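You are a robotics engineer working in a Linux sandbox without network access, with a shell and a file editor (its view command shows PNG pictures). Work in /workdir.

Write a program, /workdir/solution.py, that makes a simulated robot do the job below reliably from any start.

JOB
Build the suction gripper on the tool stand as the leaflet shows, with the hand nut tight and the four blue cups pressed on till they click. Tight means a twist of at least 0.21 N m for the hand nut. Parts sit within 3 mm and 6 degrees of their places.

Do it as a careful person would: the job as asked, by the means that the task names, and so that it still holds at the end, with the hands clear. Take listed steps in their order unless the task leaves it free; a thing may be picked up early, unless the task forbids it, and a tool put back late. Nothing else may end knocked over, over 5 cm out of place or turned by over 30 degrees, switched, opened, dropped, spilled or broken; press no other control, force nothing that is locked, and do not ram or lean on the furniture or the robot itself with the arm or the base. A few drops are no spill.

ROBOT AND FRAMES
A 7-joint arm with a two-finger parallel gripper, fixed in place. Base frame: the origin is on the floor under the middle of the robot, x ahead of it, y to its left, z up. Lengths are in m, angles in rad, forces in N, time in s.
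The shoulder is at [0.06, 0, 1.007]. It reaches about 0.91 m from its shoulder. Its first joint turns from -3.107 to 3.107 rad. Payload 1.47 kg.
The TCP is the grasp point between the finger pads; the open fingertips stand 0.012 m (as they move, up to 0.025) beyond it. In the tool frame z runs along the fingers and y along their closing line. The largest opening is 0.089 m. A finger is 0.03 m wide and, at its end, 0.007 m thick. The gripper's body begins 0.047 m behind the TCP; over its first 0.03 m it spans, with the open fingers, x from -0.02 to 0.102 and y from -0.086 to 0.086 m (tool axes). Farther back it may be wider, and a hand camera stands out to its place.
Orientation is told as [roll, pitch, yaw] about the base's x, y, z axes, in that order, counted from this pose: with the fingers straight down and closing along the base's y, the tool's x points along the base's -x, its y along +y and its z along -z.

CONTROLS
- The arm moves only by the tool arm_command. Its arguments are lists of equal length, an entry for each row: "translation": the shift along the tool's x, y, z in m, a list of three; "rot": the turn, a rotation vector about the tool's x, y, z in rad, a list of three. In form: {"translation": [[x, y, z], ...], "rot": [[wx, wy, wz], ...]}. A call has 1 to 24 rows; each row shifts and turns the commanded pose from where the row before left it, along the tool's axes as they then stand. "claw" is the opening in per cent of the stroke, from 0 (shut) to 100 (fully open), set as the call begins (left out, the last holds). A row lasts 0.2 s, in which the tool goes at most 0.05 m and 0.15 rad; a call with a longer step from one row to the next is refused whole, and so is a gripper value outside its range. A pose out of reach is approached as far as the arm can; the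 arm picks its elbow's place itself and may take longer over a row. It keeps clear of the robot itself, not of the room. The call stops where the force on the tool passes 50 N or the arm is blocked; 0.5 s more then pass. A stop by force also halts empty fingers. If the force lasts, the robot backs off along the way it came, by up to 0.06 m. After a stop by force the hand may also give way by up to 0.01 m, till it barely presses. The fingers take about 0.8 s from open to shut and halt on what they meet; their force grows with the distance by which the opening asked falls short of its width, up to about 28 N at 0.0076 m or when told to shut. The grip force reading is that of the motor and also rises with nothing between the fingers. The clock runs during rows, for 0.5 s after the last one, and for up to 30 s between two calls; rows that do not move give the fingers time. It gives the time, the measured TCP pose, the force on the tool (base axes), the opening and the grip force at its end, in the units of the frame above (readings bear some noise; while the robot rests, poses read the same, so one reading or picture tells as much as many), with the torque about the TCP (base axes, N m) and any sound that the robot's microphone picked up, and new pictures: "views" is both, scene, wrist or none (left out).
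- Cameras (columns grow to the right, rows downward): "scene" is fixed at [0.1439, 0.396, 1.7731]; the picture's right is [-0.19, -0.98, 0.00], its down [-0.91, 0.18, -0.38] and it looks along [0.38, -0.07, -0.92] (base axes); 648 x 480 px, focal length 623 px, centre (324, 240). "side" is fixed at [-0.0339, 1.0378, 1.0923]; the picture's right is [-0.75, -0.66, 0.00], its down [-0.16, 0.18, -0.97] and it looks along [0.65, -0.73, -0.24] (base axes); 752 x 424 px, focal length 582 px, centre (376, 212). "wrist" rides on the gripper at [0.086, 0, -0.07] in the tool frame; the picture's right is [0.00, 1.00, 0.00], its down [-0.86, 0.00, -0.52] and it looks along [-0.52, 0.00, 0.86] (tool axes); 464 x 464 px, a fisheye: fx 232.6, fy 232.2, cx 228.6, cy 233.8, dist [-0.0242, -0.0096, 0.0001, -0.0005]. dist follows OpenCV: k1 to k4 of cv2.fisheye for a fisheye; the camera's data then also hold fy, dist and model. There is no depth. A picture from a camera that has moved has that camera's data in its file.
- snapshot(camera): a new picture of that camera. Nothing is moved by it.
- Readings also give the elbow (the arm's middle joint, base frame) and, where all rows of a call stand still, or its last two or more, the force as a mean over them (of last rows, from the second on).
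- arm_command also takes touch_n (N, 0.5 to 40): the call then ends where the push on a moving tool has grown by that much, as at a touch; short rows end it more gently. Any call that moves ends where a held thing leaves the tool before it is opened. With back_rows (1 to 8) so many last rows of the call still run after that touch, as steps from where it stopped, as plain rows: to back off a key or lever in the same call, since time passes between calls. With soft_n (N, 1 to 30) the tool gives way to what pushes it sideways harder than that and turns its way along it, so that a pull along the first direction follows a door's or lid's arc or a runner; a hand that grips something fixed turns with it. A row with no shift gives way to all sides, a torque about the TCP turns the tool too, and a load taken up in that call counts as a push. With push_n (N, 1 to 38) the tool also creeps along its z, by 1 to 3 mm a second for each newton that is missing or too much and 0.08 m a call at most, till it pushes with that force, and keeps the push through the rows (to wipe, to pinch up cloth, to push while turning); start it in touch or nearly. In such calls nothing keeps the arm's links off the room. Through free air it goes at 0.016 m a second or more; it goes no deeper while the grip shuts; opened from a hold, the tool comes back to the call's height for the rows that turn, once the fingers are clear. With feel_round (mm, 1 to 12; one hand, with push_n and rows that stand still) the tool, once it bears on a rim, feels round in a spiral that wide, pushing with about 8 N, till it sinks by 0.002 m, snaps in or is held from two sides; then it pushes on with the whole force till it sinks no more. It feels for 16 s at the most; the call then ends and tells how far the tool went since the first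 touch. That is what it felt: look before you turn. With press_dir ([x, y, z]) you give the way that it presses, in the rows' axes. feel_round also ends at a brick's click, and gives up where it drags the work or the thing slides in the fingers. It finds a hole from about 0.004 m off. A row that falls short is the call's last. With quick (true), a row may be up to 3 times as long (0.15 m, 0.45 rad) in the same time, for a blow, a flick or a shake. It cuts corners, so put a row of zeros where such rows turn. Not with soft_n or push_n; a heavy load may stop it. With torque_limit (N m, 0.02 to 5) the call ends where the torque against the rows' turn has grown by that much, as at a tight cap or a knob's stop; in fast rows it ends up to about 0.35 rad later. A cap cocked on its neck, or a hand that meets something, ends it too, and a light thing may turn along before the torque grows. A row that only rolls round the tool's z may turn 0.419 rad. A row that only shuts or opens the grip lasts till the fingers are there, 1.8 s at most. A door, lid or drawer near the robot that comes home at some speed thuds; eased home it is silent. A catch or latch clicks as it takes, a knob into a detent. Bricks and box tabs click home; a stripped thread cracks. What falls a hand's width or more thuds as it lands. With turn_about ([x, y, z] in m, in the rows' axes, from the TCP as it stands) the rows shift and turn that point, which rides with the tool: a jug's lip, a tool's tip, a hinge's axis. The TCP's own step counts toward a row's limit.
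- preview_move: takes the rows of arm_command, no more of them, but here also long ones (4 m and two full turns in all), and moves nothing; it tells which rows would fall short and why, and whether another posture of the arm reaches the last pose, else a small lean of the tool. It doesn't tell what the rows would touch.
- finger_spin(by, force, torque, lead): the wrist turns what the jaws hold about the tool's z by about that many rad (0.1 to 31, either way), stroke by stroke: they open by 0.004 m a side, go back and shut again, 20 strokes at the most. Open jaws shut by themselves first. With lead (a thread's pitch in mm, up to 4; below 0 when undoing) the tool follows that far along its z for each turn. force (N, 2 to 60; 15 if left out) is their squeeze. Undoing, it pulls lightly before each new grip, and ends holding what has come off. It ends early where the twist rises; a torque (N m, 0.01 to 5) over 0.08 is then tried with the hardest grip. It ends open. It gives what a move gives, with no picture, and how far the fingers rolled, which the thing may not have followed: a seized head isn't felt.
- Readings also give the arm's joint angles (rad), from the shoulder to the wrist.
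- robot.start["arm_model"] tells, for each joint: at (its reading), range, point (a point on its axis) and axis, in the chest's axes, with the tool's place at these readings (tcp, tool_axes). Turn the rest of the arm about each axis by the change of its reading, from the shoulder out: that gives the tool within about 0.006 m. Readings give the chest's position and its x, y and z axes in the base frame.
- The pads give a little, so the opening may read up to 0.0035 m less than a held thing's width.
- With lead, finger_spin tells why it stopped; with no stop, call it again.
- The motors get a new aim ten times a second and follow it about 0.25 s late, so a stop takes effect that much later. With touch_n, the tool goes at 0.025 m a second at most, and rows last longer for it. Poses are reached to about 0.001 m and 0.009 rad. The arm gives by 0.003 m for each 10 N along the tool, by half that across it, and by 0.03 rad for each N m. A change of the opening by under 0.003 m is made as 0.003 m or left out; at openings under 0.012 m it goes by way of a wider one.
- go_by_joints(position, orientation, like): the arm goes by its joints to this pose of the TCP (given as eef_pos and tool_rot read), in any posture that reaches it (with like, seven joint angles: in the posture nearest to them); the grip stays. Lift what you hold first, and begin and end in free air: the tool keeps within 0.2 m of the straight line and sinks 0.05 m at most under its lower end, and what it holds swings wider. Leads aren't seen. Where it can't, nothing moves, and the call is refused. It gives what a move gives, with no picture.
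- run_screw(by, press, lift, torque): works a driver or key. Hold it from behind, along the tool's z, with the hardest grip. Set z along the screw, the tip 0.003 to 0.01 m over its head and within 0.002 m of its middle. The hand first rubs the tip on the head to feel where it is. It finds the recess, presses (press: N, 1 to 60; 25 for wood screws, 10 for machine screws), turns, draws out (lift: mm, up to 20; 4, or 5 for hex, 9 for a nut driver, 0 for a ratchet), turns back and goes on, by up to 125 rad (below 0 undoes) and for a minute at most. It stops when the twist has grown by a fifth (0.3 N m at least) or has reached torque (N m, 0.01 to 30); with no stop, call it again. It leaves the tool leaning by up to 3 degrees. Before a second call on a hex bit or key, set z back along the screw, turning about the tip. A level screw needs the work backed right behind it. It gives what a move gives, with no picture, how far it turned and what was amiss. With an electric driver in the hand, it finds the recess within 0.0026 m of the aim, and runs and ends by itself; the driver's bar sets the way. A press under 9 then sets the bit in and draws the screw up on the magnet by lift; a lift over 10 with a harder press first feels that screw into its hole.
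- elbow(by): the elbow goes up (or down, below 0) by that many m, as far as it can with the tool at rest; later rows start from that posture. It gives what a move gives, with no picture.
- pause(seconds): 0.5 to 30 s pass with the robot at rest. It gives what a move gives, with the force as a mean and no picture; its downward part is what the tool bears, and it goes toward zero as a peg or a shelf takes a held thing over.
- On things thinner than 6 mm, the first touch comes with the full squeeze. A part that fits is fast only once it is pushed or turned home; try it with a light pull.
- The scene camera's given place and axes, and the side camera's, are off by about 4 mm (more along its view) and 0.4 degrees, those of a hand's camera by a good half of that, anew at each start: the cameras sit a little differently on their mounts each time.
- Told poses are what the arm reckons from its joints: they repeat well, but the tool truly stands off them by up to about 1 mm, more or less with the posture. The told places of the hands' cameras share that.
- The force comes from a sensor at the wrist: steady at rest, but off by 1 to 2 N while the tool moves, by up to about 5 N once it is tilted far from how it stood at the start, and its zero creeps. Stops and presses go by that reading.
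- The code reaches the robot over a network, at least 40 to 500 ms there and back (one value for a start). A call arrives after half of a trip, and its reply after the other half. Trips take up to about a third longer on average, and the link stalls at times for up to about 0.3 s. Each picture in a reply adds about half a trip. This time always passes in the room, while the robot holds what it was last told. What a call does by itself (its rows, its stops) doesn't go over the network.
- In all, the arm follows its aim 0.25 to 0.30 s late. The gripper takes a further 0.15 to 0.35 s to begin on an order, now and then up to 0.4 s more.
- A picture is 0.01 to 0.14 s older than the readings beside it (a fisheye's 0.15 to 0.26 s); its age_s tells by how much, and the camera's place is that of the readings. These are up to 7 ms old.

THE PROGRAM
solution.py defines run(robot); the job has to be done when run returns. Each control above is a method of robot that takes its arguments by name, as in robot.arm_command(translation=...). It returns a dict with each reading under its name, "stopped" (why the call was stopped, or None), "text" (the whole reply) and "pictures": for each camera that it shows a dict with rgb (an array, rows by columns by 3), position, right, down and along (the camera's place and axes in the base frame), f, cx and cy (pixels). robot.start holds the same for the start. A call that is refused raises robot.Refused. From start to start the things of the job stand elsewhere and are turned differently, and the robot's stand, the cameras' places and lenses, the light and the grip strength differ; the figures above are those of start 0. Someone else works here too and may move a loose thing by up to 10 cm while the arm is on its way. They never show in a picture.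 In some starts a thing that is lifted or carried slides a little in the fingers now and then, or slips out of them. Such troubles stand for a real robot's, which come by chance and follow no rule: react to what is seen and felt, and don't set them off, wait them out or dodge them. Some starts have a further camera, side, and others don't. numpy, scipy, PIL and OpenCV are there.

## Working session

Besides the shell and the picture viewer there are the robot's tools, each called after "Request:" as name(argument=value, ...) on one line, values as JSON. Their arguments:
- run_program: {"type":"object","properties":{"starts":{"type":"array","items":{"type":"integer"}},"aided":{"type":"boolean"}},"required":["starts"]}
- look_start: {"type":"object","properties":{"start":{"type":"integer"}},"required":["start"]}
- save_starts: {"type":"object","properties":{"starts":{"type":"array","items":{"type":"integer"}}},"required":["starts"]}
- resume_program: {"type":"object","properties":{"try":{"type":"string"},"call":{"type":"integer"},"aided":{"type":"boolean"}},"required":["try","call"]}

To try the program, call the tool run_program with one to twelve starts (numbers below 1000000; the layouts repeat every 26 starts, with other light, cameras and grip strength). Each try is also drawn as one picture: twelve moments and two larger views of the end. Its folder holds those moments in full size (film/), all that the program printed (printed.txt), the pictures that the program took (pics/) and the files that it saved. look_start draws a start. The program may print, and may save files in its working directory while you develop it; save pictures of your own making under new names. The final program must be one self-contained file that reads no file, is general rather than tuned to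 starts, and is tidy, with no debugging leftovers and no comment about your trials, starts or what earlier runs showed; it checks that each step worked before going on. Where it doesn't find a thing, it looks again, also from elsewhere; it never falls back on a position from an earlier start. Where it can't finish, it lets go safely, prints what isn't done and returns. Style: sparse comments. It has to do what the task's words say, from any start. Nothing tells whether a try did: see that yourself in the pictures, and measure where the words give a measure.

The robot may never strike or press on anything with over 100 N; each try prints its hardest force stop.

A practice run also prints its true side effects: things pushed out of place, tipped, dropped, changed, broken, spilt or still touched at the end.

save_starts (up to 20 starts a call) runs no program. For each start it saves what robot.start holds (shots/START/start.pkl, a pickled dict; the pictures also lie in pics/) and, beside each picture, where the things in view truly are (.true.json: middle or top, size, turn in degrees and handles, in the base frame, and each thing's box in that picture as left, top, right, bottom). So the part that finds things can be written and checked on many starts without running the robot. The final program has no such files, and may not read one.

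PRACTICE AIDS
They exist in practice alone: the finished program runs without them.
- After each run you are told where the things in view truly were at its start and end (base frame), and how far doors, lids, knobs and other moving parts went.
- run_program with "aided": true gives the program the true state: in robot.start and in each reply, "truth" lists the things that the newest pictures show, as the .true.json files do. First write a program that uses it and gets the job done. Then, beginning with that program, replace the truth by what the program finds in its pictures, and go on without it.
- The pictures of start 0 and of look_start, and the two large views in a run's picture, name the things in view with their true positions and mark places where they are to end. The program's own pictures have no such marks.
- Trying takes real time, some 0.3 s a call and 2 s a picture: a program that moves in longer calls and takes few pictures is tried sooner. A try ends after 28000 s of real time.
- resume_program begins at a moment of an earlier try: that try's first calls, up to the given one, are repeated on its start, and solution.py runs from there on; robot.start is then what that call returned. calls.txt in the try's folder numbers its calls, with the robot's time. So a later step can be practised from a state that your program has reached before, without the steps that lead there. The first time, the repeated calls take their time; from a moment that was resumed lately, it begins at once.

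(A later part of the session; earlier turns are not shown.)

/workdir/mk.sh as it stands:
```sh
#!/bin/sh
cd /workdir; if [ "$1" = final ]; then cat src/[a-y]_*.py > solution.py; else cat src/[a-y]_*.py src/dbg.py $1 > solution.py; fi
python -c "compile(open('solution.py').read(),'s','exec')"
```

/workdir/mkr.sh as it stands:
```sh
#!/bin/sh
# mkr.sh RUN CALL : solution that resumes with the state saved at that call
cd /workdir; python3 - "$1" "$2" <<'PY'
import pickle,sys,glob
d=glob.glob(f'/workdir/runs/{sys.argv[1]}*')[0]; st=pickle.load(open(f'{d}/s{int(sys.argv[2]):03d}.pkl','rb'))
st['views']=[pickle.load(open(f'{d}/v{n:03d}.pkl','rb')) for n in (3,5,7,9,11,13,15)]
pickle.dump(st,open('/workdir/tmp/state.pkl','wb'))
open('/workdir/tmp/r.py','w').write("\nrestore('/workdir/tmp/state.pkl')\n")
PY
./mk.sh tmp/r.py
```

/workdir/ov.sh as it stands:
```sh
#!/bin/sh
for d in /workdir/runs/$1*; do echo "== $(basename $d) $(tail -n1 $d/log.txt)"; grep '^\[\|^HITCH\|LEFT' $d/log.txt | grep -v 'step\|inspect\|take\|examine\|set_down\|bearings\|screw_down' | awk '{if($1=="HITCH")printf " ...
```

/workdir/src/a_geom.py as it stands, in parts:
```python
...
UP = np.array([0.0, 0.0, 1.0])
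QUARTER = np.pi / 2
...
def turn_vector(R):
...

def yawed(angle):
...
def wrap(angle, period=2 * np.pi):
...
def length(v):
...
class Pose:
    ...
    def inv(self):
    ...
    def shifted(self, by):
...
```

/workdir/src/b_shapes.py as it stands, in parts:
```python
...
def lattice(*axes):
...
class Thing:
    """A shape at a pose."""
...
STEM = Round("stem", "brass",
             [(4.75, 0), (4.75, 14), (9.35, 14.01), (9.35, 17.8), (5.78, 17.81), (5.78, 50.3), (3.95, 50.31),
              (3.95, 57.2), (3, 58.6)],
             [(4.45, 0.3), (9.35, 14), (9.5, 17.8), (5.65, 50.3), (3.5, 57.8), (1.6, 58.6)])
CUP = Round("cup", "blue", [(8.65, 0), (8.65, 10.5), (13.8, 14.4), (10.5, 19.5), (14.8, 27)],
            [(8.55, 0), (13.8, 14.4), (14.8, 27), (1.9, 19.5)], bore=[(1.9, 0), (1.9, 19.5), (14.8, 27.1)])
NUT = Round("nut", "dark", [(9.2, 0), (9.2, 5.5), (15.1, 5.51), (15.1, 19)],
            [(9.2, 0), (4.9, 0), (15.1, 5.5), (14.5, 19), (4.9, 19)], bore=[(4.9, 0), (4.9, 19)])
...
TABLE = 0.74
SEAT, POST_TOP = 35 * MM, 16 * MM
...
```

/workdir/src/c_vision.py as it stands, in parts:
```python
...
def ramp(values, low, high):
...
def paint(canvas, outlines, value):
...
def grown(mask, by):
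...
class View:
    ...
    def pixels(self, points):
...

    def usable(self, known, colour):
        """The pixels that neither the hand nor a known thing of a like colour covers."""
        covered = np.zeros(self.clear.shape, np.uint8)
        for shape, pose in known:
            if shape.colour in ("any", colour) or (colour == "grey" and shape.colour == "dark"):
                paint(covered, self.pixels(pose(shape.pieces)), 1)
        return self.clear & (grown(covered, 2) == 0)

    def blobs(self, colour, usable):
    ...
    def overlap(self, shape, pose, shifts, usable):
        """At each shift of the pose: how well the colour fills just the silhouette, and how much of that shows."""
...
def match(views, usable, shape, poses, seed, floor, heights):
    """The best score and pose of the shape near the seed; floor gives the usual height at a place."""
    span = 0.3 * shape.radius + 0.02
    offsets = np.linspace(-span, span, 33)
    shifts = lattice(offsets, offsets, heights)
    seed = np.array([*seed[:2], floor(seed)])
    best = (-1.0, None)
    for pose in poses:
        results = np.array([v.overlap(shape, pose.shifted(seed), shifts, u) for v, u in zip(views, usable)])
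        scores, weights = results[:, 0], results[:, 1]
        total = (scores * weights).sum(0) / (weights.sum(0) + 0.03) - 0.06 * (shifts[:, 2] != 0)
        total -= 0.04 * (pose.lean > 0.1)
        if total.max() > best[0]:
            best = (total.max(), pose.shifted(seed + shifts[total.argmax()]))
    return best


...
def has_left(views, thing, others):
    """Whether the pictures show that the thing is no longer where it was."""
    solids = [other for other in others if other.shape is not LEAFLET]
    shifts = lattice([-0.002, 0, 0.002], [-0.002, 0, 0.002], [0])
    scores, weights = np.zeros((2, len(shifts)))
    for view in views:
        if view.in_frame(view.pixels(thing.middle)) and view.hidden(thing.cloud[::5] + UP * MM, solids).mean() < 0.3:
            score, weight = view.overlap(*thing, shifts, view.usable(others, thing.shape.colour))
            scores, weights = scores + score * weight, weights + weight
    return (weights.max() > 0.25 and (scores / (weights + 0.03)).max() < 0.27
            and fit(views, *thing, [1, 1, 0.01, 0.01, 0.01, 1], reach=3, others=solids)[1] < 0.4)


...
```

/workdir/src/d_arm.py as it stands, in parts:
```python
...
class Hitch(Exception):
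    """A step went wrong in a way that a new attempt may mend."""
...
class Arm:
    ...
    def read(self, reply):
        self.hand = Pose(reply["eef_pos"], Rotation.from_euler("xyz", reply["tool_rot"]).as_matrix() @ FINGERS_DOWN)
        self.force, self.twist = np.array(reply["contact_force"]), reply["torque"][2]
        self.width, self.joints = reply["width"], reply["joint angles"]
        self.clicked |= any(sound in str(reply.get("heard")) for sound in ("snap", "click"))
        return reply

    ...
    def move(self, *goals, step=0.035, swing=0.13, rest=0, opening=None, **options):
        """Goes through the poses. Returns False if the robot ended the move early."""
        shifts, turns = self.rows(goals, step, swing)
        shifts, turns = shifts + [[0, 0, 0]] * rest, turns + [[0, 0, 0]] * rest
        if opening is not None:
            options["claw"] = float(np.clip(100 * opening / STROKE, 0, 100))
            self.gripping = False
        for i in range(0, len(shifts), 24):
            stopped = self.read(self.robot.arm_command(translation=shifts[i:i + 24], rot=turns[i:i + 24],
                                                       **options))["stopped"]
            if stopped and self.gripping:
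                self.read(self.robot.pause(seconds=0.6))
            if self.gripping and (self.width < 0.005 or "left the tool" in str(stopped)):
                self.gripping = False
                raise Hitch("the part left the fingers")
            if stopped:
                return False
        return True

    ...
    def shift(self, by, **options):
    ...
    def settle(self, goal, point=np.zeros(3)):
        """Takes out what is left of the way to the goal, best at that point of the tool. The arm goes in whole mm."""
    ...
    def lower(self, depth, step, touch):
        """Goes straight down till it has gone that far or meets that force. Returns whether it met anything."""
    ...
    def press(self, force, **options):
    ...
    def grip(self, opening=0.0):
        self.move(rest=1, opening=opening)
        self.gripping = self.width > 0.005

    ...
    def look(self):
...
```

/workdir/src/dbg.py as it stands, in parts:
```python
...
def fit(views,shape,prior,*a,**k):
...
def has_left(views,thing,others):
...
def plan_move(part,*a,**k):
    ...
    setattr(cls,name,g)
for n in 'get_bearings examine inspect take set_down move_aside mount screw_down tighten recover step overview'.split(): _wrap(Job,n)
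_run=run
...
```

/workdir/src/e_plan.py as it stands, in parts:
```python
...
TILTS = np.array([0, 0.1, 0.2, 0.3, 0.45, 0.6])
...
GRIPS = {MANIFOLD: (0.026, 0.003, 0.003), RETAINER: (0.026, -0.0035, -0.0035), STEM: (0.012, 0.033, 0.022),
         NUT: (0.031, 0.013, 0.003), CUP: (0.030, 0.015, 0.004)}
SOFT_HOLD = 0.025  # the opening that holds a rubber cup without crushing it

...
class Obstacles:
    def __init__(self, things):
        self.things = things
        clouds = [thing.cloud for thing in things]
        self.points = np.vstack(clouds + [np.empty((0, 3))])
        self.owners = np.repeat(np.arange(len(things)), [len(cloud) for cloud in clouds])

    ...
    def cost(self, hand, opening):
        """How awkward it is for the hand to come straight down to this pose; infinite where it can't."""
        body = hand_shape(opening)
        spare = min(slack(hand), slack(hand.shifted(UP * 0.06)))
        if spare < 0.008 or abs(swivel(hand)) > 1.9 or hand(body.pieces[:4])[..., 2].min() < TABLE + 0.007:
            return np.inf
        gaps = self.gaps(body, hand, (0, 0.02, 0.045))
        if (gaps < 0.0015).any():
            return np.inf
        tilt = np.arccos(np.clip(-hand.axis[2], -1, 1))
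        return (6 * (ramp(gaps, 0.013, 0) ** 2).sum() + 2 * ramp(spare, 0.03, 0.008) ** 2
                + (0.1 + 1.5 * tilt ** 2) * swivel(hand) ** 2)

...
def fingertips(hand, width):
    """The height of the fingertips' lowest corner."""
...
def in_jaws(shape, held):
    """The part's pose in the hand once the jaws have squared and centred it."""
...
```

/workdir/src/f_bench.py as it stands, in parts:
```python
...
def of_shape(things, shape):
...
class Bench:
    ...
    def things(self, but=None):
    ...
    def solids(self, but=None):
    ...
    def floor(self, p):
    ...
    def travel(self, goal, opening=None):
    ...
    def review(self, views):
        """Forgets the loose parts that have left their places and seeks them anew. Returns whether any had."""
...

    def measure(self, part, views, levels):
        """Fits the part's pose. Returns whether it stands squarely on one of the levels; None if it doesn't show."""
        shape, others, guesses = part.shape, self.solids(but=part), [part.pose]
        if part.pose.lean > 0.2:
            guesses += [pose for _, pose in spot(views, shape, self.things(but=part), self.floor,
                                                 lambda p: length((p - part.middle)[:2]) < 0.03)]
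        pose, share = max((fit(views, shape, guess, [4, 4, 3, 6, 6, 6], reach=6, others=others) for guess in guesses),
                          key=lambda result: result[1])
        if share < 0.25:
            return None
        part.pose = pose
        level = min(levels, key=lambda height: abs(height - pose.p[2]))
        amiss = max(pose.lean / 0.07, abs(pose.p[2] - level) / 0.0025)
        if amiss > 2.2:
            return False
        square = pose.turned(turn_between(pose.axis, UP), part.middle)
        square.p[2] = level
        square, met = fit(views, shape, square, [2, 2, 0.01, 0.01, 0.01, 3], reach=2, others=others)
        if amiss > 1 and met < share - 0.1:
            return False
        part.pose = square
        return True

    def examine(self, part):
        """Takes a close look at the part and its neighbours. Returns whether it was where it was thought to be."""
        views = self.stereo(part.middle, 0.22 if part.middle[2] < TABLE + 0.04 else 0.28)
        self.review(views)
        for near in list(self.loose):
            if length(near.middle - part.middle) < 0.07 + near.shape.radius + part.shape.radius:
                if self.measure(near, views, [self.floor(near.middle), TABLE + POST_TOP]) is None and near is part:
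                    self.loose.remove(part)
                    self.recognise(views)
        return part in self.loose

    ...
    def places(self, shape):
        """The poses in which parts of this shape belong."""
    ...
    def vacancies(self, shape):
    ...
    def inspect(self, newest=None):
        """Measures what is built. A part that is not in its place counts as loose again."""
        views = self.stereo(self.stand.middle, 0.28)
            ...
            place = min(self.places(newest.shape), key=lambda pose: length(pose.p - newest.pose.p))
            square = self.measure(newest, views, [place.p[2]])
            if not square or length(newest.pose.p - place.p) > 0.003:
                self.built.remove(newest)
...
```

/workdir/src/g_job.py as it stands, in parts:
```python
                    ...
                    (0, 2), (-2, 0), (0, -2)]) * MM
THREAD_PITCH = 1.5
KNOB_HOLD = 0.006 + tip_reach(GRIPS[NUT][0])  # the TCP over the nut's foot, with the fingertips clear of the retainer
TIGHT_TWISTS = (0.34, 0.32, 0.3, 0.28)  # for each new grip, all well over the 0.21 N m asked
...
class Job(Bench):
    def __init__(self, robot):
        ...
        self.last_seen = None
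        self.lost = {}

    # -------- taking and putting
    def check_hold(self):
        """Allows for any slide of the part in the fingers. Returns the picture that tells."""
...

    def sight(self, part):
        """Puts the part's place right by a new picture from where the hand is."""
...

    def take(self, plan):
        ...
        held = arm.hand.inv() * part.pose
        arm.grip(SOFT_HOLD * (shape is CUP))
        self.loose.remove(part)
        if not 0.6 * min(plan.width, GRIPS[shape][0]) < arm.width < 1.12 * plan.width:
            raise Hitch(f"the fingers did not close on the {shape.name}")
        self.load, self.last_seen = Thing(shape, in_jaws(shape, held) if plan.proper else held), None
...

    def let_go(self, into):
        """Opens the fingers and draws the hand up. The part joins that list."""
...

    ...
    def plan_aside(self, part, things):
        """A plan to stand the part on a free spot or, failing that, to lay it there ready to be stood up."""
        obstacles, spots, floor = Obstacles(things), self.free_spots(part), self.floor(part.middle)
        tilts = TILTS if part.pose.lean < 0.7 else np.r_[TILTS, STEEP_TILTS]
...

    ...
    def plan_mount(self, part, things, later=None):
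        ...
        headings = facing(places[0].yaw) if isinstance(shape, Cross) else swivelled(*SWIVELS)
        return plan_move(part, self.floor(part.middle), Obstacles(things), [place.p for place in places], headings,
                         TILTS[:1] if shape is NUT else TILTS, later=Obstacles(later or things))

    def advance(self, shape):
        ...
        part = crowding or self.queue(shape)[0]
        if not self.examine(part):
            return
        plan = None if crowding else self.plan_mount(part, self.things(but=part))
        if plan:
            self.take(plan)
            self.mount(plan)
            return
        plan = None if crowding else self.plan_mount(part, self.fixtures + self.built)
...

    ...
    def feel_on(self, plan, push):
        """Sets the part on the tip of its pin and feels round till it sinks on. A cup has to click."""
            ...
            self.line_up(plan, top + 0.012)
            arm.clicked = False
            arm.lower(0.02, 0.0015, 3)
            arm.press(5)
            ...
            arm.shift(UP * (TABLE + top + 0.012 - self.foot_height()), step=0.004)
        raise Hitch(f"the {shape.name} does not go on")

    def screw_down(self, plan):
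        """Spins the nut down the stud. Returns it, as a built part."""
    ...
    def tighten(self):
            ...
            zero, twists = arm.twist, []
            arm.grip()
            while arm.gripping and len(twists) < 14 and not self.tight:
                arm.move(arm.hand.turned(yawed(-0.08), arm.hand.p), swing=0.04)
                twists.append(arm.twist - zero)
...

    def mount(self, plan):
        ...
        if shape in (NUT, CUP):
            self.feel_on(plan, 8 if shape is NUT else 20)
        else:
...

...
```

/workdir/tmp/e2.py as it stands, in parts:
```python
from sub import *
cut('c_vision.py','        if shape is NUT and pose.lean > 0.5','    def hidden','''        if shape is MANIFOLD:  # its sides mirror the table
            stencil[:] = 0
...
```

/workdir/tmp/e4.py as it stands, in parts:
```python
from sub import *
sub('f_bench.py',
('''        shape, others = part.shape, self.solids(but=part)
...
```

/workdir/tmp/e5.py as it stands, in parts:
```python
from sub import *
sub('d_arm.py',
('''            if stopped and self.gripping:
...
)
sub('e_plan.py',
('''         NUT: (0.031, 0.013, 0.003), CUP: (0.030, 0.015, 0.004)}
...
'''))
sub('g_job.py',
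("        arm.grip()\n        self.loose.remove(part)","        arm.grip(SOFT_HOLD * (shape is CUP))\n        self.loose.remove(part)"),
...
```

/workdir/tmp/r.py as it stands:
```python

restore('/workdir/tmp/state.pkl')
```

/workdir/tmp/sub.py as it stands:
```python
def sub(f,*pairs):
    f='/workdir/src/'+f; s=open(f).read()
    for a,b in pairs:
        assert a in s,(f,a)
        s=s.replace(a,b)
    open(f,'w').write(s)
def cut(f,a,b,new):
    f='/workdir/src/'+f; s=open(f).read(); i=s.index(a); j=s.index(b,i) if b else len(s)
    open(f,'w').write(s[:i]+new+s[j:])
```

```bash
cd /workdir/tmp && cat > e6.py <<'E'
from sub import *
sub('c_vision.py',
('''    shifts = lattice(offsets, offsets, heights)
    seed = np.array([*seed[:2], floor(seed)])
''','''    shifts = lattice(offsets, offsets, heights)
    raised, shifts = shifts[:, 2] != 0, shifts - UP * np.mean(heights)
    seed = np.array([*seed[:2], floor(seed) + np.mean(heights)])
'''),
('''- 0.06 * (shifts[:, 2] != 0)
        total -= 0.04 * (pose.lean > 0.1)
''','''- 0.06 * raised - 0.04 * (pose.lean > 0.1)
'''),
('''    def usable(self, known, colour):
        """The pixels that neither the hand nor a known thing of a like colour covers."""
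        covered = np.zeros(self.clear.shape, np.uint8)
        for shape, pose in known:
            if shape.colour in ("any", colour) or (colour == "grey" and shape.colour == "dark"):
                paint(covered, self.pixels(pose(shape.pieces)), 1)
        return self.clear & (grown(covered, 2) == 0)
''','''    def uncovered(self, things):
        """The pixels that neither the hand nor one of the things covers."""
        covered = np.zeros(self.clear.shape, np.uint8)
        for shape, pose in things:
            paint(covered, self.pixels(pose(shape.pieces)), 1)
        return self.clear & (grown(covered, 2) == 0)

    def usable(self, known, colour):
        """The pixels in which no known thing could be taken for one of that colour."""
        alike = ("any", colour, "dark" if colour == "grey" else colour)
        return self.uncovered([(shape, pose) for shape, pose in known if shape.colour in alike])
'''),
('''            score, weight = view.overlap(*thing, shifts, view.usable(others, thing.shape.colour))
''','''            nearer = [other for other in others if other.shape in (STEM, CUP, NUT)
                      and length(other.middle - view.camera.p) < length(thing.middle - view.camera.p)]
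            usable = view.usable(others, thing.shape.colour) & view.uncovered(nearer)
            score, weight = view.overlap(*thing, shifts, usable)
'''),
)
sub('d_arm.py',
('''        self.width, self.joints = reply["width"], reply["joint angles"]
''','''        self.width, self.joints = reply["width"], reply["joint angles"]
        self.empty = self.width < 0.005 or reply["grip_force"] < 1.2
'''),
('''            if stopped and self.gripping:
''','''            if self.gripping and (stopped or self.empty):
'''),
('''(self.width < 0.005 or "left the tool" in str(stopped))''','''(self.empty or "left the tool" in str(stopped))'''),
("self.gripping = self.width > 0.005","self.gripping = not self.empty"),
)
sub('e_plan.py',
("SOFT_HOLD = 0.025","SOFT_HOLD = 0.023"),
('''    def __init__(self, things):
        self.things = things
        clouds''','''    """Things to keep clear of, and poses of the hand that have not worked."""

    def __init__(self, things, shunned=()):
        self.things, self.shunned = things, shunned
        clouds'''),
('''        return (6 * (ramp(gaps''','''        failures = sum(length(hand.p - other.p) < 0.02 and length(turn_vector(hand.R.T @ other.R)) < 0.35
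                       for other in self.shunned)
        return (4 * failures + 6 * (ramp(gaps'''),
)
sub('f_bench.py',
('''    def measure(self, part, views, levels):''','''    def measure(self, part, views, levels, hints=()):'''),
("self.solids(but=part), [part.pose]\n","self.solids(but=part), [part.pose, *hints]\n"),
('''                if self.measure(near, views, [self.floor(near.middle), TABLE + POST_TOP]) is None and near is part:
''','''                levels = [self.floor(near.middle), TABLE + POST_TOP, self.places(near.shape)[0].p[2]]
                if self.measure(near, views, levels) is None and near is part:
'''),
('''            square = self.measure(newest, views, [place.p[2]])
''','''            square = self.measure(newest, views, [place.p[2]], [place])
'''),
)
cut('g_job.py','    def sight(self','    def let_go','''    def sight(self, part, view):
        """Puts the part's place right by a picture from close by."""
        pose, share = fit([view], *part, [2, 2, 0.01, 0.01, 0.01, 2], others=self.solids(but=part))
        if share > 0.25:
            part.pose = pose

    def grasp(self, plan):
        arm, part = self.arm, plan.part
        shape, grasp = part.shape, part.pose.inv() * plan.grasp
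        rise = max(0.03, TABLE + 0.072 - fingertips(plan.grasp, plan.opening))
        self.shunned.append(plan.grasp)
        self.travel(plan.grasp.shifted(UP * rise), plan.opening)
        view = arm.look()
        if self.review([view]):
            raise Hitch("a part has been moved")
        self.sight(part, view)
        arm.settle((part.pose * grasp).shifted(UP * rise))
        if arm.lower(rise - 0.002, 0.008, 6):
            raise Hitch(f"the hand met something on its way to the {shape.name}")
        arm.settle(part.pose * grasp)
        self.sight(part, arm.look())
        held = arm.hand.inv() * part.pose
        arm.grip(SOFT_HOLD * (shape is CUP))
        self.loose.remove(part)
        if not (arm.gripping and 0.6 * min(plan.width, GRIPS[shape][0]) < arm.width < 1.12 * plan.width):
            raise Hitch(f"the fingers did not close on the {shape.name}")
        self.shunned.pop()
        self.load, self.last_seen = Thing(shape, in_jaws(shape, held) if plan.proper else held), None
        if plan.proper:
            self.check_hold()

    def take(self, plan):
        self.grasp(plan)
        self.arm.shift(UP * 0.015, step=0.005)
        self.arm.shift(UP * 0.02, step=0.02)

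''')
sub('g_job.py',
("        self.lost = {}\n","        self.lost, self.shunned = {}, []\n"),
("obstacles, spots, floor = Obstacles(things), self","obstacles, spots, floor = Obstacles(things, self.shunned), self"),
('''        return plan_move(part, self.floor(part.middle), Obstacles(things), [place.p for place in places], headings,
                         TILTS[:1] if shape is NUT else TILTS, later=Obstacles(later or things))
''','''        return plan_move(part, self.floor(part.middle), Obstacles(things, self.shunned), [place.p for place in places],
                         headings, TILTS[:1] if shape is NUT else TILTS, later=Obstacles(later or things))

    def on_its_place(self, part):
        """Whether a part that counts as loose is in fact on its seat or, being the nut, on its thread."""
        play = 0.011 if part.shape is NUT else 0.003
        return part.pose.lean < 0.1 and any(
            length((part.pose.p - place.p)[:2]) < 0.003 and abs(part.pose.p[2] - place.p[2]) < play
            and (isinstance(part.shape, Round) or abs(wrap(part.pose.yaw - place.yaw, QUARTER)) < 0.1)
            for place in self.vacancies(part.shape))

    def finish(self, part):
        """Makes sure of a part that is found on its place."""
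        part.pose = Pose(part.pose.p, yawed(part.pose.yaw))
        plan = self.plan_mount(part, self.things(but=part))
        if part.shape not in (NUT, CUP) or not plan:
            self.loose.remove(part)
            self.built.append(part)
            return
        self.grasp(plan)
        if part.shape is CUP:
            self.arm.grip()
            self.arm.press(CUP_PUSH)
        self.inspect(self.screw_down(plan) if part.shape is NUT else self.let_go(self.built))
'''),
('''        if not self.examine(part):
            return
        plan = None if crowding else self.plan_mount(part, self.things(but=part))
''','''        if not self.examine(part):
            return
        if part.shape is shape and self.on_its_place(part):
            self.finish(part)
            return
        plan = None if crowding else self.plan_mount(part, self.things(but=part))
'''),
("THREAD_PITCH = 1.5\n","CUP_PUSH = 20\nTHREAD_PITCH = 1.5\n"),
("self.feel_on(plan, 8 if shape is NUT else 20)","self.feel_on(plan, 8 if shape is NUT else CUP_PUSH)"),
('''            arm.clicked = False
''','''            arm.grip()
            arm.clicked = False
'''),
('''        raise Hitch(f"the {shape.name} does not go on")

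    def screw_down''','''        arm.grip(SOFT_HOLD * (shape is CUP))
        raise Hitch(f"the {shape.name} does not go on")

    def screw_down'''),
)
sub('dbg.py',("take set_down","grasp finish set_down"))
E
python e6.py; cd ..; sed -i 's/take\\|examine/grasp\\|examine/' ov.sh; cat ov.sh | grep -c grasp; python tmp/h1.py 2>&1 | tail -1; grep -n "def inspect" -A20 src/f_bench.py
```

```text
1
0.2647058823529412 (array([0.204]), array([0.499]))
224:    def inspect(self, newest=None):
225-        """Measures what is built. A part that is not in its place counts as loose again."""
226-        views = self.stereo(self.stand.middle, 0.28)
227-        older = [part for part in self.built if part is not newest]
228-        self.follow(views, [self.stand] + older, [1, 1, 0.01, 0.01, 0.01, 0.01])
229-        if older:
230-            self.follow(views, older, [0.2, 0.2, 0.01, 0.01, 0.01, 2])
231-        self.built = [part for part in self.built if part is newest or not has_left(views, part, self.things(but=part))]
232-        if newest:
233-            place = min(self.places(newest.shape), key=lambda pose: length(pose.p - newest.pose.p))
234-            square = self.measure(newest, views, [place.p[2]], [place])
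235-            if not square or length(newest.pose.p - place.p) > 0.003:
236-                self.built.remove(newest)
237-                self.loose += [newest] * (square is not None)
238-        self.review(views)
239-
```

```bash
cd /workdir/tmp && cat > e7.py <<'E'
from sub import *
sub('f_bench.py',
('''        self.built = [part for part in self.built if part is newest or not has_left(views, part, self.things(but=part))]
''','''            for part in of_shape(older, older[-1].shape):
                if has_left(views, part, self.things(but=part)):
                    self.built.remove(part)
'''))
E
python e7.py; cd ..; ./mkr.sh 021_start210 486
```

```text
(no output)
```

Request:
resume_program(try="021_start210", call=486, aided=true)

```text
start 210: the program ran to its end; ended at 1225 s after 109 calls; force stops 0; side effects: none; picture: runs/025_start210/film.png
truly, at the start (base frame, m): cross manifold middle [0.41, 0.414, 0.75], turned 21.0 degrees; cross retainer middle [0.74, 0.47, 0.758], turned -90.0 degrees; brass stem middle [0.475, 0.265, 0.769], turned 57.0 degrees; brass stem middle [0.59, 0.244, 0.769], turned -46.0 degrees; brass stem middle [0.615, 0.178, 0.774], turned 92.0 degrees; brass stem middle [0.683, 0.211, 0.769], turned 65.0 degrees; suction cup middle [0.626, 0.405, 0.754], turned 85.0 degrees; suction cup middle [0.503, 0.114, 0.754], turned 25.0 degrees; suction cup middle [0.693, -0.06, 0.754], turned -133.0 degrees; suction cup middle [0.777, 0.191, 0.754], turned 78.0 degrees; hand nut middle [0.716, 0.369, 0.749], turned 92.0 degrees
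truly, at the end (base frame, m): cross manifold middle [0.64, 0.3, 0.785], turned -2.0 degrees; cross retainer middle [0.641, 0.3, 0.801], turned -92.0 degrees; brass stem middle [0.691, 0.299, 0.809], turned 41.0 degrees; brass stem middle [0.642, 0.351, 0.809], turned -45.0 degrees; brass stem middle [0.639, 0.25, 0.809], turned 98.0 degrees; brass stem middle [0.591, 0.301, 0.809], turned 178.0 degrees; suction cup middle [0.691, 0.299, 0.845], turned 171.0 degrees; suction cup middle [0.591, 0.301, 0.845], turned 41.0 degrees; suction cup middle [0.639, 0.25, 0.845], turned -102.0 degrees; suction cup middle [0.642, 0.351, 0.845], turned 91.0 degrees; hand nut middle [0.64, 0.3, 0.813], turned 34.0 degrees
The gripper is built.
```

```bash
cd /workdir && ./ov.sh 025; grep  'claw=25\|held@\|push_n\|HITCH\|claw=0\|LEFT' runs/025_start210/log.txt | cut -c1-210 | head -60
```

```text
== 025_start210 END 109 calls 209 s
[4]move_aside:cup [27]move_aside:cup [52]move_aside:cup [90]m 
  .11 arm n1 claw=25.9 p[623.7 657.5  26.7] F[-0.3, 0.8, -3.0] T-0.09 w25.7 g7 j0.7  
  .35 arm n1 claw=25.9 p[379.4 359.6  28.8] F[-0.2, 0.9, -0.5] T-0.01 w24.8 g4 j0.8  
  held@36 cup [374.7 347.6  11.3] y-110.6 a[18.2 50.8] d[ 3.2 -0.4 -1.2] | err [1.  2.6 2.8] tilt 73
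  held@40 cup [349.8 334.8  37. ] y125.3 a[ 29. -41.] d[1.7 0.4 2.6] | err [ 1.6 -2.8  2.5] tilt 73
  .63 arm n1 claw=25.9 p[360.2 317.3  28.1] F[0.3, 2.0, -1.4] T0.14 w25.1 g4 j-0.1  
  held@64 cup [344.1 340.3  14.8] y-39.9 a[ 32.8 -47. ] d[ 2.6 -0.4  0.3] | err [-0.2  0.2  0.9] tilt 85
  held@68 cup [381.6 359.5  40.1] y-132.0 a[-1.5 -2.8] d[-6.7 -0.1 -9.7] | err [8.2 9.8 6.6] tilt 2
  .87 arm n1 claw=25.9 p[373.7 350.   30.2] F[-0.2, 0.8, -0.1] T-0.01 w25.1 g4 j-0.3  
  held@88 cup [374.4 351.   -0.4] y-132.1 a[-0.2  0.2] d[-0.1 -0.3  0.7] | err [-0.7  0.1 -0.9] tilt 0
  held@94 cup [691.6 298.6 110.5] y-154.7 a[ 0.2 -0.1] d[-0.   0.4 -0. ] | err [-0.4 -0.4 -1. ] tilt 0
  .99 arm n1 claw=0 p[690.4 298.2 140.9] F[-0.1, 0.7, -0.8] T-0.02 w28.8 g27 j-0.4  
  +101 arm n5 push_n=5 p[690.4 298.3 122.3] F[-2.4, 0.0, 5.4] T-0.02 w28.8 g27 j-0.4  
  +102 arm n5 push_n=20 p[691.9 299.2 120.8] F[-9.9, -3.1, 19.7] T-0.01 w28.8 g27 j-0.4 {'heard': 'snap'} 
```

```bash
cd /workdir && ./mk.sh && rm -rf runs/00* runs/010* runs/011* 2>/dev/null
```

```text
(no output)
```

Request:
run_program(starts=[277,278,279,280,281,282,283,284,285,260], aided=true)

```text
start 277: the program ran to its end; ended at 448 s after 269 calls; force stops 0; side effects: none; picture: runs/026_start277/film.png
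truly, at the start (base frame, m): cross manifold middle [0.371, 0.421, 0.75], turned 134.0 degrees; cross retainer middle [0.69, 0.37, 0.758], turned -90.0 degrees; brass stem middle [0.74, 0.244, 0.769], turned 168.0 degrees; brass stem middle [0.683, 0.186, 0.769], turned -4.0 degrees; brass stem middle [0.562, 0.048, 0.774], turned 22.0 degrees; brass stem middle [0.726, 0.156, 0.769], turned 7.0 degrees; suction cup middle [0.495, 0.246, 0.754], turned 86.0 degrees; suction cup middle [0.439, 0.146, 0.754], turned -14.0 degrees; suction cup middle [0.759, 0.044, 0.754], turned 76.0 degrees; suction cup middle [0.427, -0.025, 0.754], turned -177.0 degrees; hand nut middle [0.504, 0.342, 0.749], turned 113.0 degrees
truly, at the end (base frame, m): cross manifold middle [0.591, 0.2, 0.785], turned 90.0 degrees; cross retainer middle [0.69, 0.37, 0.758], turned -90.0 degrees; brass stem middle [0.541, 0.2, 0.809], turned -178.0 degrees; brass stem middle [0.64, 0.2, 0.809], turned 22.0 degrees; brass stem middle [0.589, 0.035, 0.753], turned 56.0 degrees; brass stem middle [0.592, 0.15, 0.809], turned 10.0 degrees; suction cup middle [0.495, 0.246, 0.754], turned 86.0 degrees; suction cup middle [0.439, 0.146, 0.754], turned -14.0 degrees; suction cup middle [0.759, 0.044, 0.754], turned 76.0 degrees; suction cup middle [0.427, -0.025, 0.754], turned -177.0 degrees; hand nut middle [0.504, 0.342, 0.749], turned 113.0 degrees
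Hitch: the part left the fingers
Hitch: something is in the way
Hitch: something is in the way
Hitch: something is in the way
Hitch: something is in the way
Hitch: something is in the way
Hitch: something is in the way
Not done: 1 x stem, 1 x retainer, 1 x nut, 4 x cup, tightening the nut

start 278: the program ran to its end; ended at 1216 s after 721 calls; force stops 0; side effects: none; picture: runs/026_start278/film.png
truly, at the start (base frame, m): cross manifold middle [0.408, 0.526, 0.75], turned -132.0 degrees; cross retainer middle [0.69, 0.47, 0.758], turned -90.0 degrees; brass stem middle [0.714, -0.003, 0.769], turned 147.0 degrees; brass stem middle [0.42, 0.223, 0.769], turned 95.0 degrees; brass stem middle [0.681, 0.293, 0.769], turned -159.0 degrees; brass stem middle [0.714, 0.105, 0.769], turned 82.0 degrees; suction cup middle [0.429, 0.357, 0.754], turned -178.0 degrees; suction cup middle [0.543, 0.157, 0.759], turned -178.0 degrees; suction cup middle [0.476, 0.304, 0.754], turned -130.0 degrees; suction cup middle [0.672, -0.094, 0.754], turned 18.0 degrees; hand nut middle [0.608, 0.077, 0.754], turned 60.0 degrees
truly, at the end (base frame, m): cross manifold middle [0.59, 0.3, 0.785], turned 180.0 degrees; cross retainer middle [0.591, 0.299, 0.801], turned -90.0 degrees; brass stem middle [0.591, 0.35, 0.809], turned -179.0 degrees; brass stem middle [0.641, 0.3, 0.809], turned 90.0 degrees; brass stem middle [0.59, 0.25, 0.809], turned -137.0 degrees; brass stem middle [0.541, 0.301, 0.809], turned 104.0 degrees; suction cup middle [0.429, 0.357, 0.754], turned -178.0 degrees; suction cup middle [0.543, 0.157, 0.759], turned -178.0 degrees; suction cup middle [0.476, 0.304, 0.754], turned -130.0 degrees; suction cup middle [0.672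, -0.094, 0.754], turned 18.0 degrees; hand nut middle [0.608, 0.077, 0.754], turned 60.0 degrees
Hitch: no nut is to be found
Hitch: no nut is to be found
Hitch: no nut is to be found
Hitch: no nut is to be found
Hitch: no nut is to be found
Hitch: no nut is to be found
Hitch: no nut is to be found
Not done: 1 x nut, 4 x cup, tightening the nut

start 279: the program ran to its end; ended at 1011 s after 567 calls; force stops 0; side effects: none; picture: runs/026_start279/film.png
truly, at the start (base frame, m): cross manifold middle [0.483, 0.446, 0.75], turned -26.0 degrees; cross retainer middle [0.69, 0.37, 0.758], turned -90.0 degrees; brass stem middle [0.385, 0.084, 0.769], turned -98.0 degrees; brass stem middle [0.716, 0.006, 0.769], turned -118.0 degrees; brass stem middle [0.731, -0.143, 0.769], turned 54.0 degrees; brass stem middle [0.562, 0.144, 0.769], turned -145.0 degrees; suction cup middle [0.725, 0.228, 0.754], turned -60.0 degrees; suction cup middle [0.608, -0.03, 0.759], turned 109.0 degrees; suction cup middle [0.687, 0.168, 0.754], turned -156.0 degrees; suction cup middle [0.456, 0.038, 0.754], turned 108.0 degrees; hand nut middle [0.567, 0.059, 0.754], turned -17.0 degrees
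truly, at the end (base frame, m): cross manifold middle [0.59, 0.2, 0.785], turned -91.0 degrees; cross retainer middle [0.591, 0.199, 0.801], turned -91.0 degrees; brass stem middle [0.541, 0.201, 0.809], turned -80.0 degrees; brass stem middle [0.591, 0.25, 0.809], turned -84.0 degrees; brass stem middle [0.59, 0.15, 0.809], turned 82.0 degrees; brass stem middle [0.641, 0.199, 0.809], turned -167.0 degrees; suction cup middle [0.641, 0.199, 0.845], turned -60.0 degrees; suction cup middle [0.608, -0.033, 0.759], turned 109.0 degrees; suction cup middle [0.591, 0.25, 0.845], turned -144.0 degrees; suction cup middle [0.541, 0.201, 0.845], turned 124.0 degrees; hand nut middle [0.59, 0.2, 0.813], turned -37.0 degrees; leaflet middle [0.915, 0.21, 0.873], turned -89.0 degrees
Hitch: the fingers did not close on the cup
Hitch: the part left the fingers
Hitch: the part left the fingers
Hitch: the part left the fingers
Hitch: the part left the fingers
Hitch: the part left the fingers
Hitch: the part left the fingers
Not done: 1 x cup

start 280: the program ran to its end; ended at 1120 s after 594 calls; force stops 0; side effects: none; picture: runs/026_start280/film.png
truly, at the start (base frame, m): cross manifold middle [0.492, 0.525, 0.75], turned -37.0 degrees; cross retainer middle [0.69, 0.52, 0.758], turned -90.0 degrees; brass stem middle [0.49, 0.389, 0.769], turned 116.0 degrees; brass stem middle [0.704, 0.298, 0.769], turned -109.0 degrees; brass stem middle [0.415, 0.333, 0.769], turned 172.0 degrees; brass stem middle [0.723, 0.253, 0.769], turned -83.0 degrees; suction cup middle [0.586, -0.016, 0.754], turned 49.0 degrees; suction cup middle [0.456, 0.267, 0.754], turned -128.0 degrees; suction cup middle [0.607, 0.052, 0.759], turned -36.0 degrees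; suction cup middle [0.77, 0.168, 0.754], turned -101.0 degrees; hand nut middle [0.736, 0.394, 0.749], turned 58.0 degrees
truly, at the end (base frame, m): cross manifold middle [0.59, 0.35, 0.785], turned -89.0 degrees; cross retainer middle [0.591, 0.35, 0.801], turned -88.0 degrees; brass stem middle [0.59, 0.4, 0.809], turned 113.0 degrees; brass stem middle [0.541, 0.348, 0.809], turned -85.0 degrees; brass stem middle [0.641, 0.352, 0.809], turned 161.0 degrees; brass stem middle [0.592, 0.301, 0.809], turned -63.0 degrees; suction cup middle [0.641, 0.352, 0.845], turned 83.0 degrees; suction cup middle [0.59, 0.4, 0.845], turned 24.0 degrees; suction cup middle [0.592, 0.301, 0.845], turned -12.0 degrees; suction cup middle [0.541, 0.348, 0.845], turned -78.0 degrees; hand nut middle [0.59, 0.35, 0.813], turned 9.0 degrees
Hitch: the part left the fingers
Hitch: the fingers did not close on the cup
Hitch: the part left the fingers
The gripper is built.

start 281: the program ran to its end; ended at 849 s after 439 calls; force stops 0; side effects: none; picture: runs/026_start281/film.png
truly, at the start (base frame, m): cross manifold middle [0.466, 0.26, 0.75], turned -3.0 degrees; cross retainer middle [0.69, 0.27, 0.758], turned -90.0 degrees; brass stem middle [0.598, -0.089, 0.774], turned -6.0 degrees; brass stem middle [0.45, -0.153, 0.769], turned 1.0 degrees; brass stem middle [0.472, 0.061, 0.769], turned -51.0 degrees; brass stem middle [0.683, -0.065, 0.769], turned 32.0 degrees; suction cup middle [0.661, 0.045, 0.754], turned -126.0 degrees; suction cup middle [0.514, 0.14, 0.754], turned -50.0 degrees; suction cup middle [0.393, 0.098, 0.754], turned 70.0 degrees; suction cup middle [0.703, -0.252, 0.754], turned -100.0 degrees; hand nut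 middle [0.702, 0.129, 0.749], turned -109.0 degrees
truly, at the end (base frame, m): cross manifold middle [0.591, 0.1, 0.785], turned 0.0 degrees; cross retainer middle [0.591, 0.1, 0.801], turned -91.0 degrees; brass stem middle [0.591, 0.05, 0.809], turned 7.0 degrees; brass stem middle [0.591, 0.15, 0.809], turned 33.0 degrees; brass stem middle [0.541, 0.1, 0.809], turned -48.0 degrees; brass stem middle [0.641, 0.1, 0.809], turned 34.0 degrees; suction cup middle [0.591, 0.15, 0.845], turned -104.0 degrees; suction cup middle [0.541, 0.1, 0.845], turned 1.0 degrees; suction cup middle [0.641, 0.1, 0.845], turned 64.0 degrees; suction cup middle [0.591, 0.05, 0.845], turned -74.0 degrees; hand nut middle [0.59, 0.1, 0.813], turned -124.0 degrees; leaflet middle [0.885, 0.163, 0.873], turned -89.0 degrees
The gripper is built.

start 282: the program ran to its end; ended at 1133 s after 673 calls; force stops 0; side effects: none; picture: runs/026_start282/film.png
truly, at the start (base frame, m): cross manifold middle [0.459, 0.298, 0.75], turned 61.0 degrees; cross retainer middle [0.69, 0.27, 0.758], turned -90.0 degrees; brass stem middle [0.458, -0.099, 0.769], turned -6.0 degrees; brass stem middle [0.455, 0.159, 0.769], turned 4.0 degrees; brass stem middle [0.49, 0.115, 0.769], turned -159.0 degrees; brass stem middle [0.483, -0.169, 0.769], turned -86.0 degrees; suction cup middle [0.504, 0.053, 0.754], turned 72.0 degrees; suction cup middle [0.719, -0.12, 0.754], turned -53.0 degrees; suction cup middle [0.7, 0.076, 0.754], turned -3.0 degrees; suction cup middle [0.806, -0.216, 0.754], turned 59.0 degrees; hand nut middle [0.434, 0.095, 0.749], turned -166.0 degrees
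truly, at the end (base frame, m): cross manifold middle [0.591, 0.1, 0.785], turned 1.0 degrees; cross retainer middle [0.591, 0.101, 0.801], turned -89.0 degrees; brass stem middle [0.591, 0.15, 0.809], turned 30.0 degrees; brass stem middle [0.592, 0.051, 0.809], turned -14.0 degrees; brass stem middle [0.641, 0.101, 0.809], turned -164.0 degrees; brass stem middle [0.541, 0.1, 0.809], turned -54.0 degrees; suction cup middle [0.641, 0.101, 0.845], turned 74.0 degrees; suction cup middle [0.541, 0.1, 0.845], turned -31.0 degrees; suction cup middle [0.592, 0.051, 0.845], turned -107.0 degrees; suction cup middle [0.591, 0.15, 0.845], turned 92.0 degrees; hand nut middle [0.59, 0.1, 0.813], turned 169.0 degrees; leaflet middle [0.9, 0.043, 0.873], turned -86.0 degrees
Hitch: the part left the fingers
Hitch: the part left the fingers
The gripper is built.

start 283: the program ran to its end; ended at 610 s after 326 calls; force stops 0; side effects: none; picture: runs/026_start283/film.png
truly, at the start (base frame, m): cross manifold middle [0.474, 0.586, 0.75], turned 174.0 degrees; cross retainer middle [0.69, 0.57, 0.758], turned -90.0 degrees; brass stem middle [0.7, 0.352, 0.769], turned -35.0 degrees; brass stem middle [0.583, 0.248, 0.774], turned 134.0 degrees; brass stem middle [0.496, 0.027, 0.769], turned 27.0 degrees; brass stem middle [0.709, 0.236, 0.769], turned 72.0 degrees; suction cup middle [0.551, 0.447, 0.754], turned -94.0 degrees; suction cup middle [0.414, 0.339, 0.754], turned 8.0 degrees; suction cup middle [0.474, 0.342, 0.754], turned -100.0 degrees; suction cup middle [0.525, 0.079, 0.754], turned 172.0 degrees; hand nut middle [0.769, 0.077, 0.749], turned 56.0 degrees
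truly, at the end (base frame, m): cross manifold middle [0.591, 0.4, 0.785], turned 90.0 degrees; cross retainer middle [0.69, 0.57, 0.758], turned -90.0 degrees; brass stem middle [0.541, 0.401, 0.809], turned -27.0 degrees; brass stem middle [0.59, 0.351, 0.809], turned 139.0 degrees; brass stem middle [0.641, 0.4, 0.809], turned 69.0 degrees; brass stem middle [0.591, 0.451, 0.809], turned 69.0 degrees; suction cup middle [0.407, 0.44, 0.754], turned 6.0 degrees; suction cup middle [0.414, 0.339, 0.754], turned 8.0 degrees; suction cup middle [0.474, 0.342, 0.754], turned -100.0 degrees; suction cup middle [0.525, 0.079, 0.754], turned 172.0 degrees; hand nut middle [0.769, 0.077, 0.749], turned 56.0 degrees
Hitch: the fingers did not close on the manifold
Hitch: there is no way to take the retainer
Hitch: there is no way to take the retainer
Hitch: there is no way to take the retainer
Hitch: there is no way to take the retainer
Hitch: there is no way to take the retainer
Hitch: there is no way to take the retainer
Not done: 1 x retainer, 1 x nut, 4 x cup, tightening the nut

start 284: the program ran to its end; ended at 1020 s after 437 calls; force stops 0; side effects: none; picture: runs/026_start284/film.png
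truly, at the start (base frame, m): cross manifold middle [0.458, 0.332, 0.75], turned 24.0 degrees; cross retainer middle [0.69, 0.37, 0.758], turned -90.0 degrees; brass stem middle [0.765, 0.202, 0.769], turned -13.0 degrees; brass stem middle [0.76, -0.019, 0.769], turned -85.0 degrees; brass stem middle [0.722, -0.001, 0.769], turned -12.0 degrees; brass stem middle [0.735, 0.154, 0.769], turned 56.0 degrees; suction cup middle [0.637, 0.27, 0.754], turned 112.0 degrees; suction cup middle [0.555, -0.17, 0.754], turned -94.0 degrees; suction cup middle [0.607, 0.017, 0.759], turned 97.0 degrees; suction cup middle [0.462, 0.181, 0.754], turned -132.0 degrees; hand nut middle [0.738, 0.09, 0.749], turned 144.0 degrees
truly, at the end (base frame, m): cross manifold middle [0.591, 0.2, 0.785], turned 0.0 degrees; cross retainer middle [0.591, 0.2, 0.801], turned -91.0 degrees; brass stem middle [0.541, 0.201, 0.809], turned 5.0 degrees; brass stem middle [0.591, 0.151, 0.809], turned -44.0 degrees; brass stem middle [0.592, 0.25, 0.809], turned 13.0 degrees; brass stem middle [0.641, 0.2, 0.809], turned 62.0 degrees; suction cup middle [0.641, 0.2, 0.845], turned 79.0 degrees; suction cup middle [0.591, 0.151, 0.845], turned -59.0 degrees; suction cup middle [0.592, 0.25, 0.845], turned 124.0 degrees; suction cup middle [0.541, 0.201, 0.845], turned -157.0 degrees; hand nut middle [0.59, 0.2, 0.813], turned 130.0 degrees
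The gripper is built.

start 285: the program ran to its end; ended at 941 s after 454 calls; force stops 0; side effects: none; picture: runs/026_start285/film.png
truly, at the start (base frame, m): cross manifold middle [0.505, 0.323, 0.75], turned -154.0 degrees; cross retainer middle [0.74, 0.37, 0.758], turned -90.0 degrees; brass stem middle [0.658, 0.077, 0.774], turned 157.0 degrees; brass stem middle [0.73, -0.142, 0.769], turned -90.0 degrees; brass stem middle [0.738, 0.108, 0.769], turned -132.0 degrees; brass stem middle [0.558, 0.046, 0.774], turned -130.0 degrees; suction cup middle [0.737, 0.219, 0.754], turned -78.0 degrees; suction cup middle [0.448, 0.148, 0.754], turned 43.0 degrees; suction cup middle [0.654, -0.003, 0.759], turned -84.0 degrees; suction cup middle [0.792, 0.058, 0.754], turned -106.0 degrees; hand nut middle [0.816, -0.092, 0.749], turned -133.0 degrees
truly, at the end (base frame, m): cross manifold middle [0.64, 0.2, 0.785], turned 179.0 degrees; cross retainer middle [0.641, 0.2, 0.801], turned -91.0 degrees; brass stem middle [0.59, 0.201, 0.809], turned -154.0 degrees; brass stem middle [0.639, 0.15, 0.809], turned -76.0 degrees; brass stem middle [0.641, 0.25, 0.809], turned -129.0 degrees; brass stem middle [0.69, 0.2, 0.809], turned -117.0 degrees; suction cup middle [0.59, 0.201, 0.845], turned -62.0 degrees; suction cup middle [0.641, 0.25, 0.845], turned 46.0 degrees; suction cup middle [0.69, 0.2, 0.845], turned -66.0 degrees; suction cup middle [0.639, 0.15, 0.845], turned -119.0 degrees; hand nut middle [0.64, 0.2, 0.813], turned -132.0 degrees
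The gripper is built.

start 260: the program ran to its end; ended at 1054 s after 509 calls; force stops 0; side effects: none; picture: runs/026_start260/film.png
truly, at the start (base frame, m): cross manifold middle [0.507, 0.601, 0.75], turned 15.0 degrees; cross retainer middle [0.69, 0.52, 0.758], turned -90.0 degrees; brass stem middle [0.67, 0.344, 0.769], turned 136.0 degrees; brass stem middle [0.743, 0.258, 0.769], turned -3.0 degrees; brass stem middle [0.454, 0.302, 0.769], turned -47.0 degrees; brass stem middle [0.7, 0.27, 0.769], turned 123.0 degrees; suction cup middle [0.52, 0.288, 0.754], turned 115.0 degrees; suction cup middle [0.399, 0.265, 0.754], turned -6.0 degrees; suction cup middle [0.555, 0.188, 0.759], turned -150.0 degrees; suction cup middle [0.471, -0.041, 0.754], turned -88.0 degrees; hand nut middle [0.569, 0.453, 0.749], turned -63.0 degrees
truly, at the end (base frame, m): cross manifold middle [0.591, 0.35, 0.785], turned 0.0 degrees; cross retainer middle [0.591, 0.351, 0.801], turned -90.0 degrees; brass stem middle [0.641, 0.351, 0.809], turned 137.0 degrees; brass stem middle [0.541, 0.351, 0.809], turned 17.0 degrees; brass stem middle [0.591, 0.301, 0.809], turned -55.0 degrees; brass stem middle [0.592, 0.4, 0.809], turned 141.0 degrees; suction cup middle [0.591, 0.301, 0.845], turned 90.0 degrees; suction cup middle [0.592, 0.4, 0.845], turned -7.0 degrees; suction cup middle [0.541, 0.351, 0.845], turned -134.0 degrees; suction cup middle [0.641, 0.351, 0.845], turned -51.0 degrees; hand nut middle [0.59, 0.35, 0.813], turned -177.0 degrees
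The gripper is built.
```

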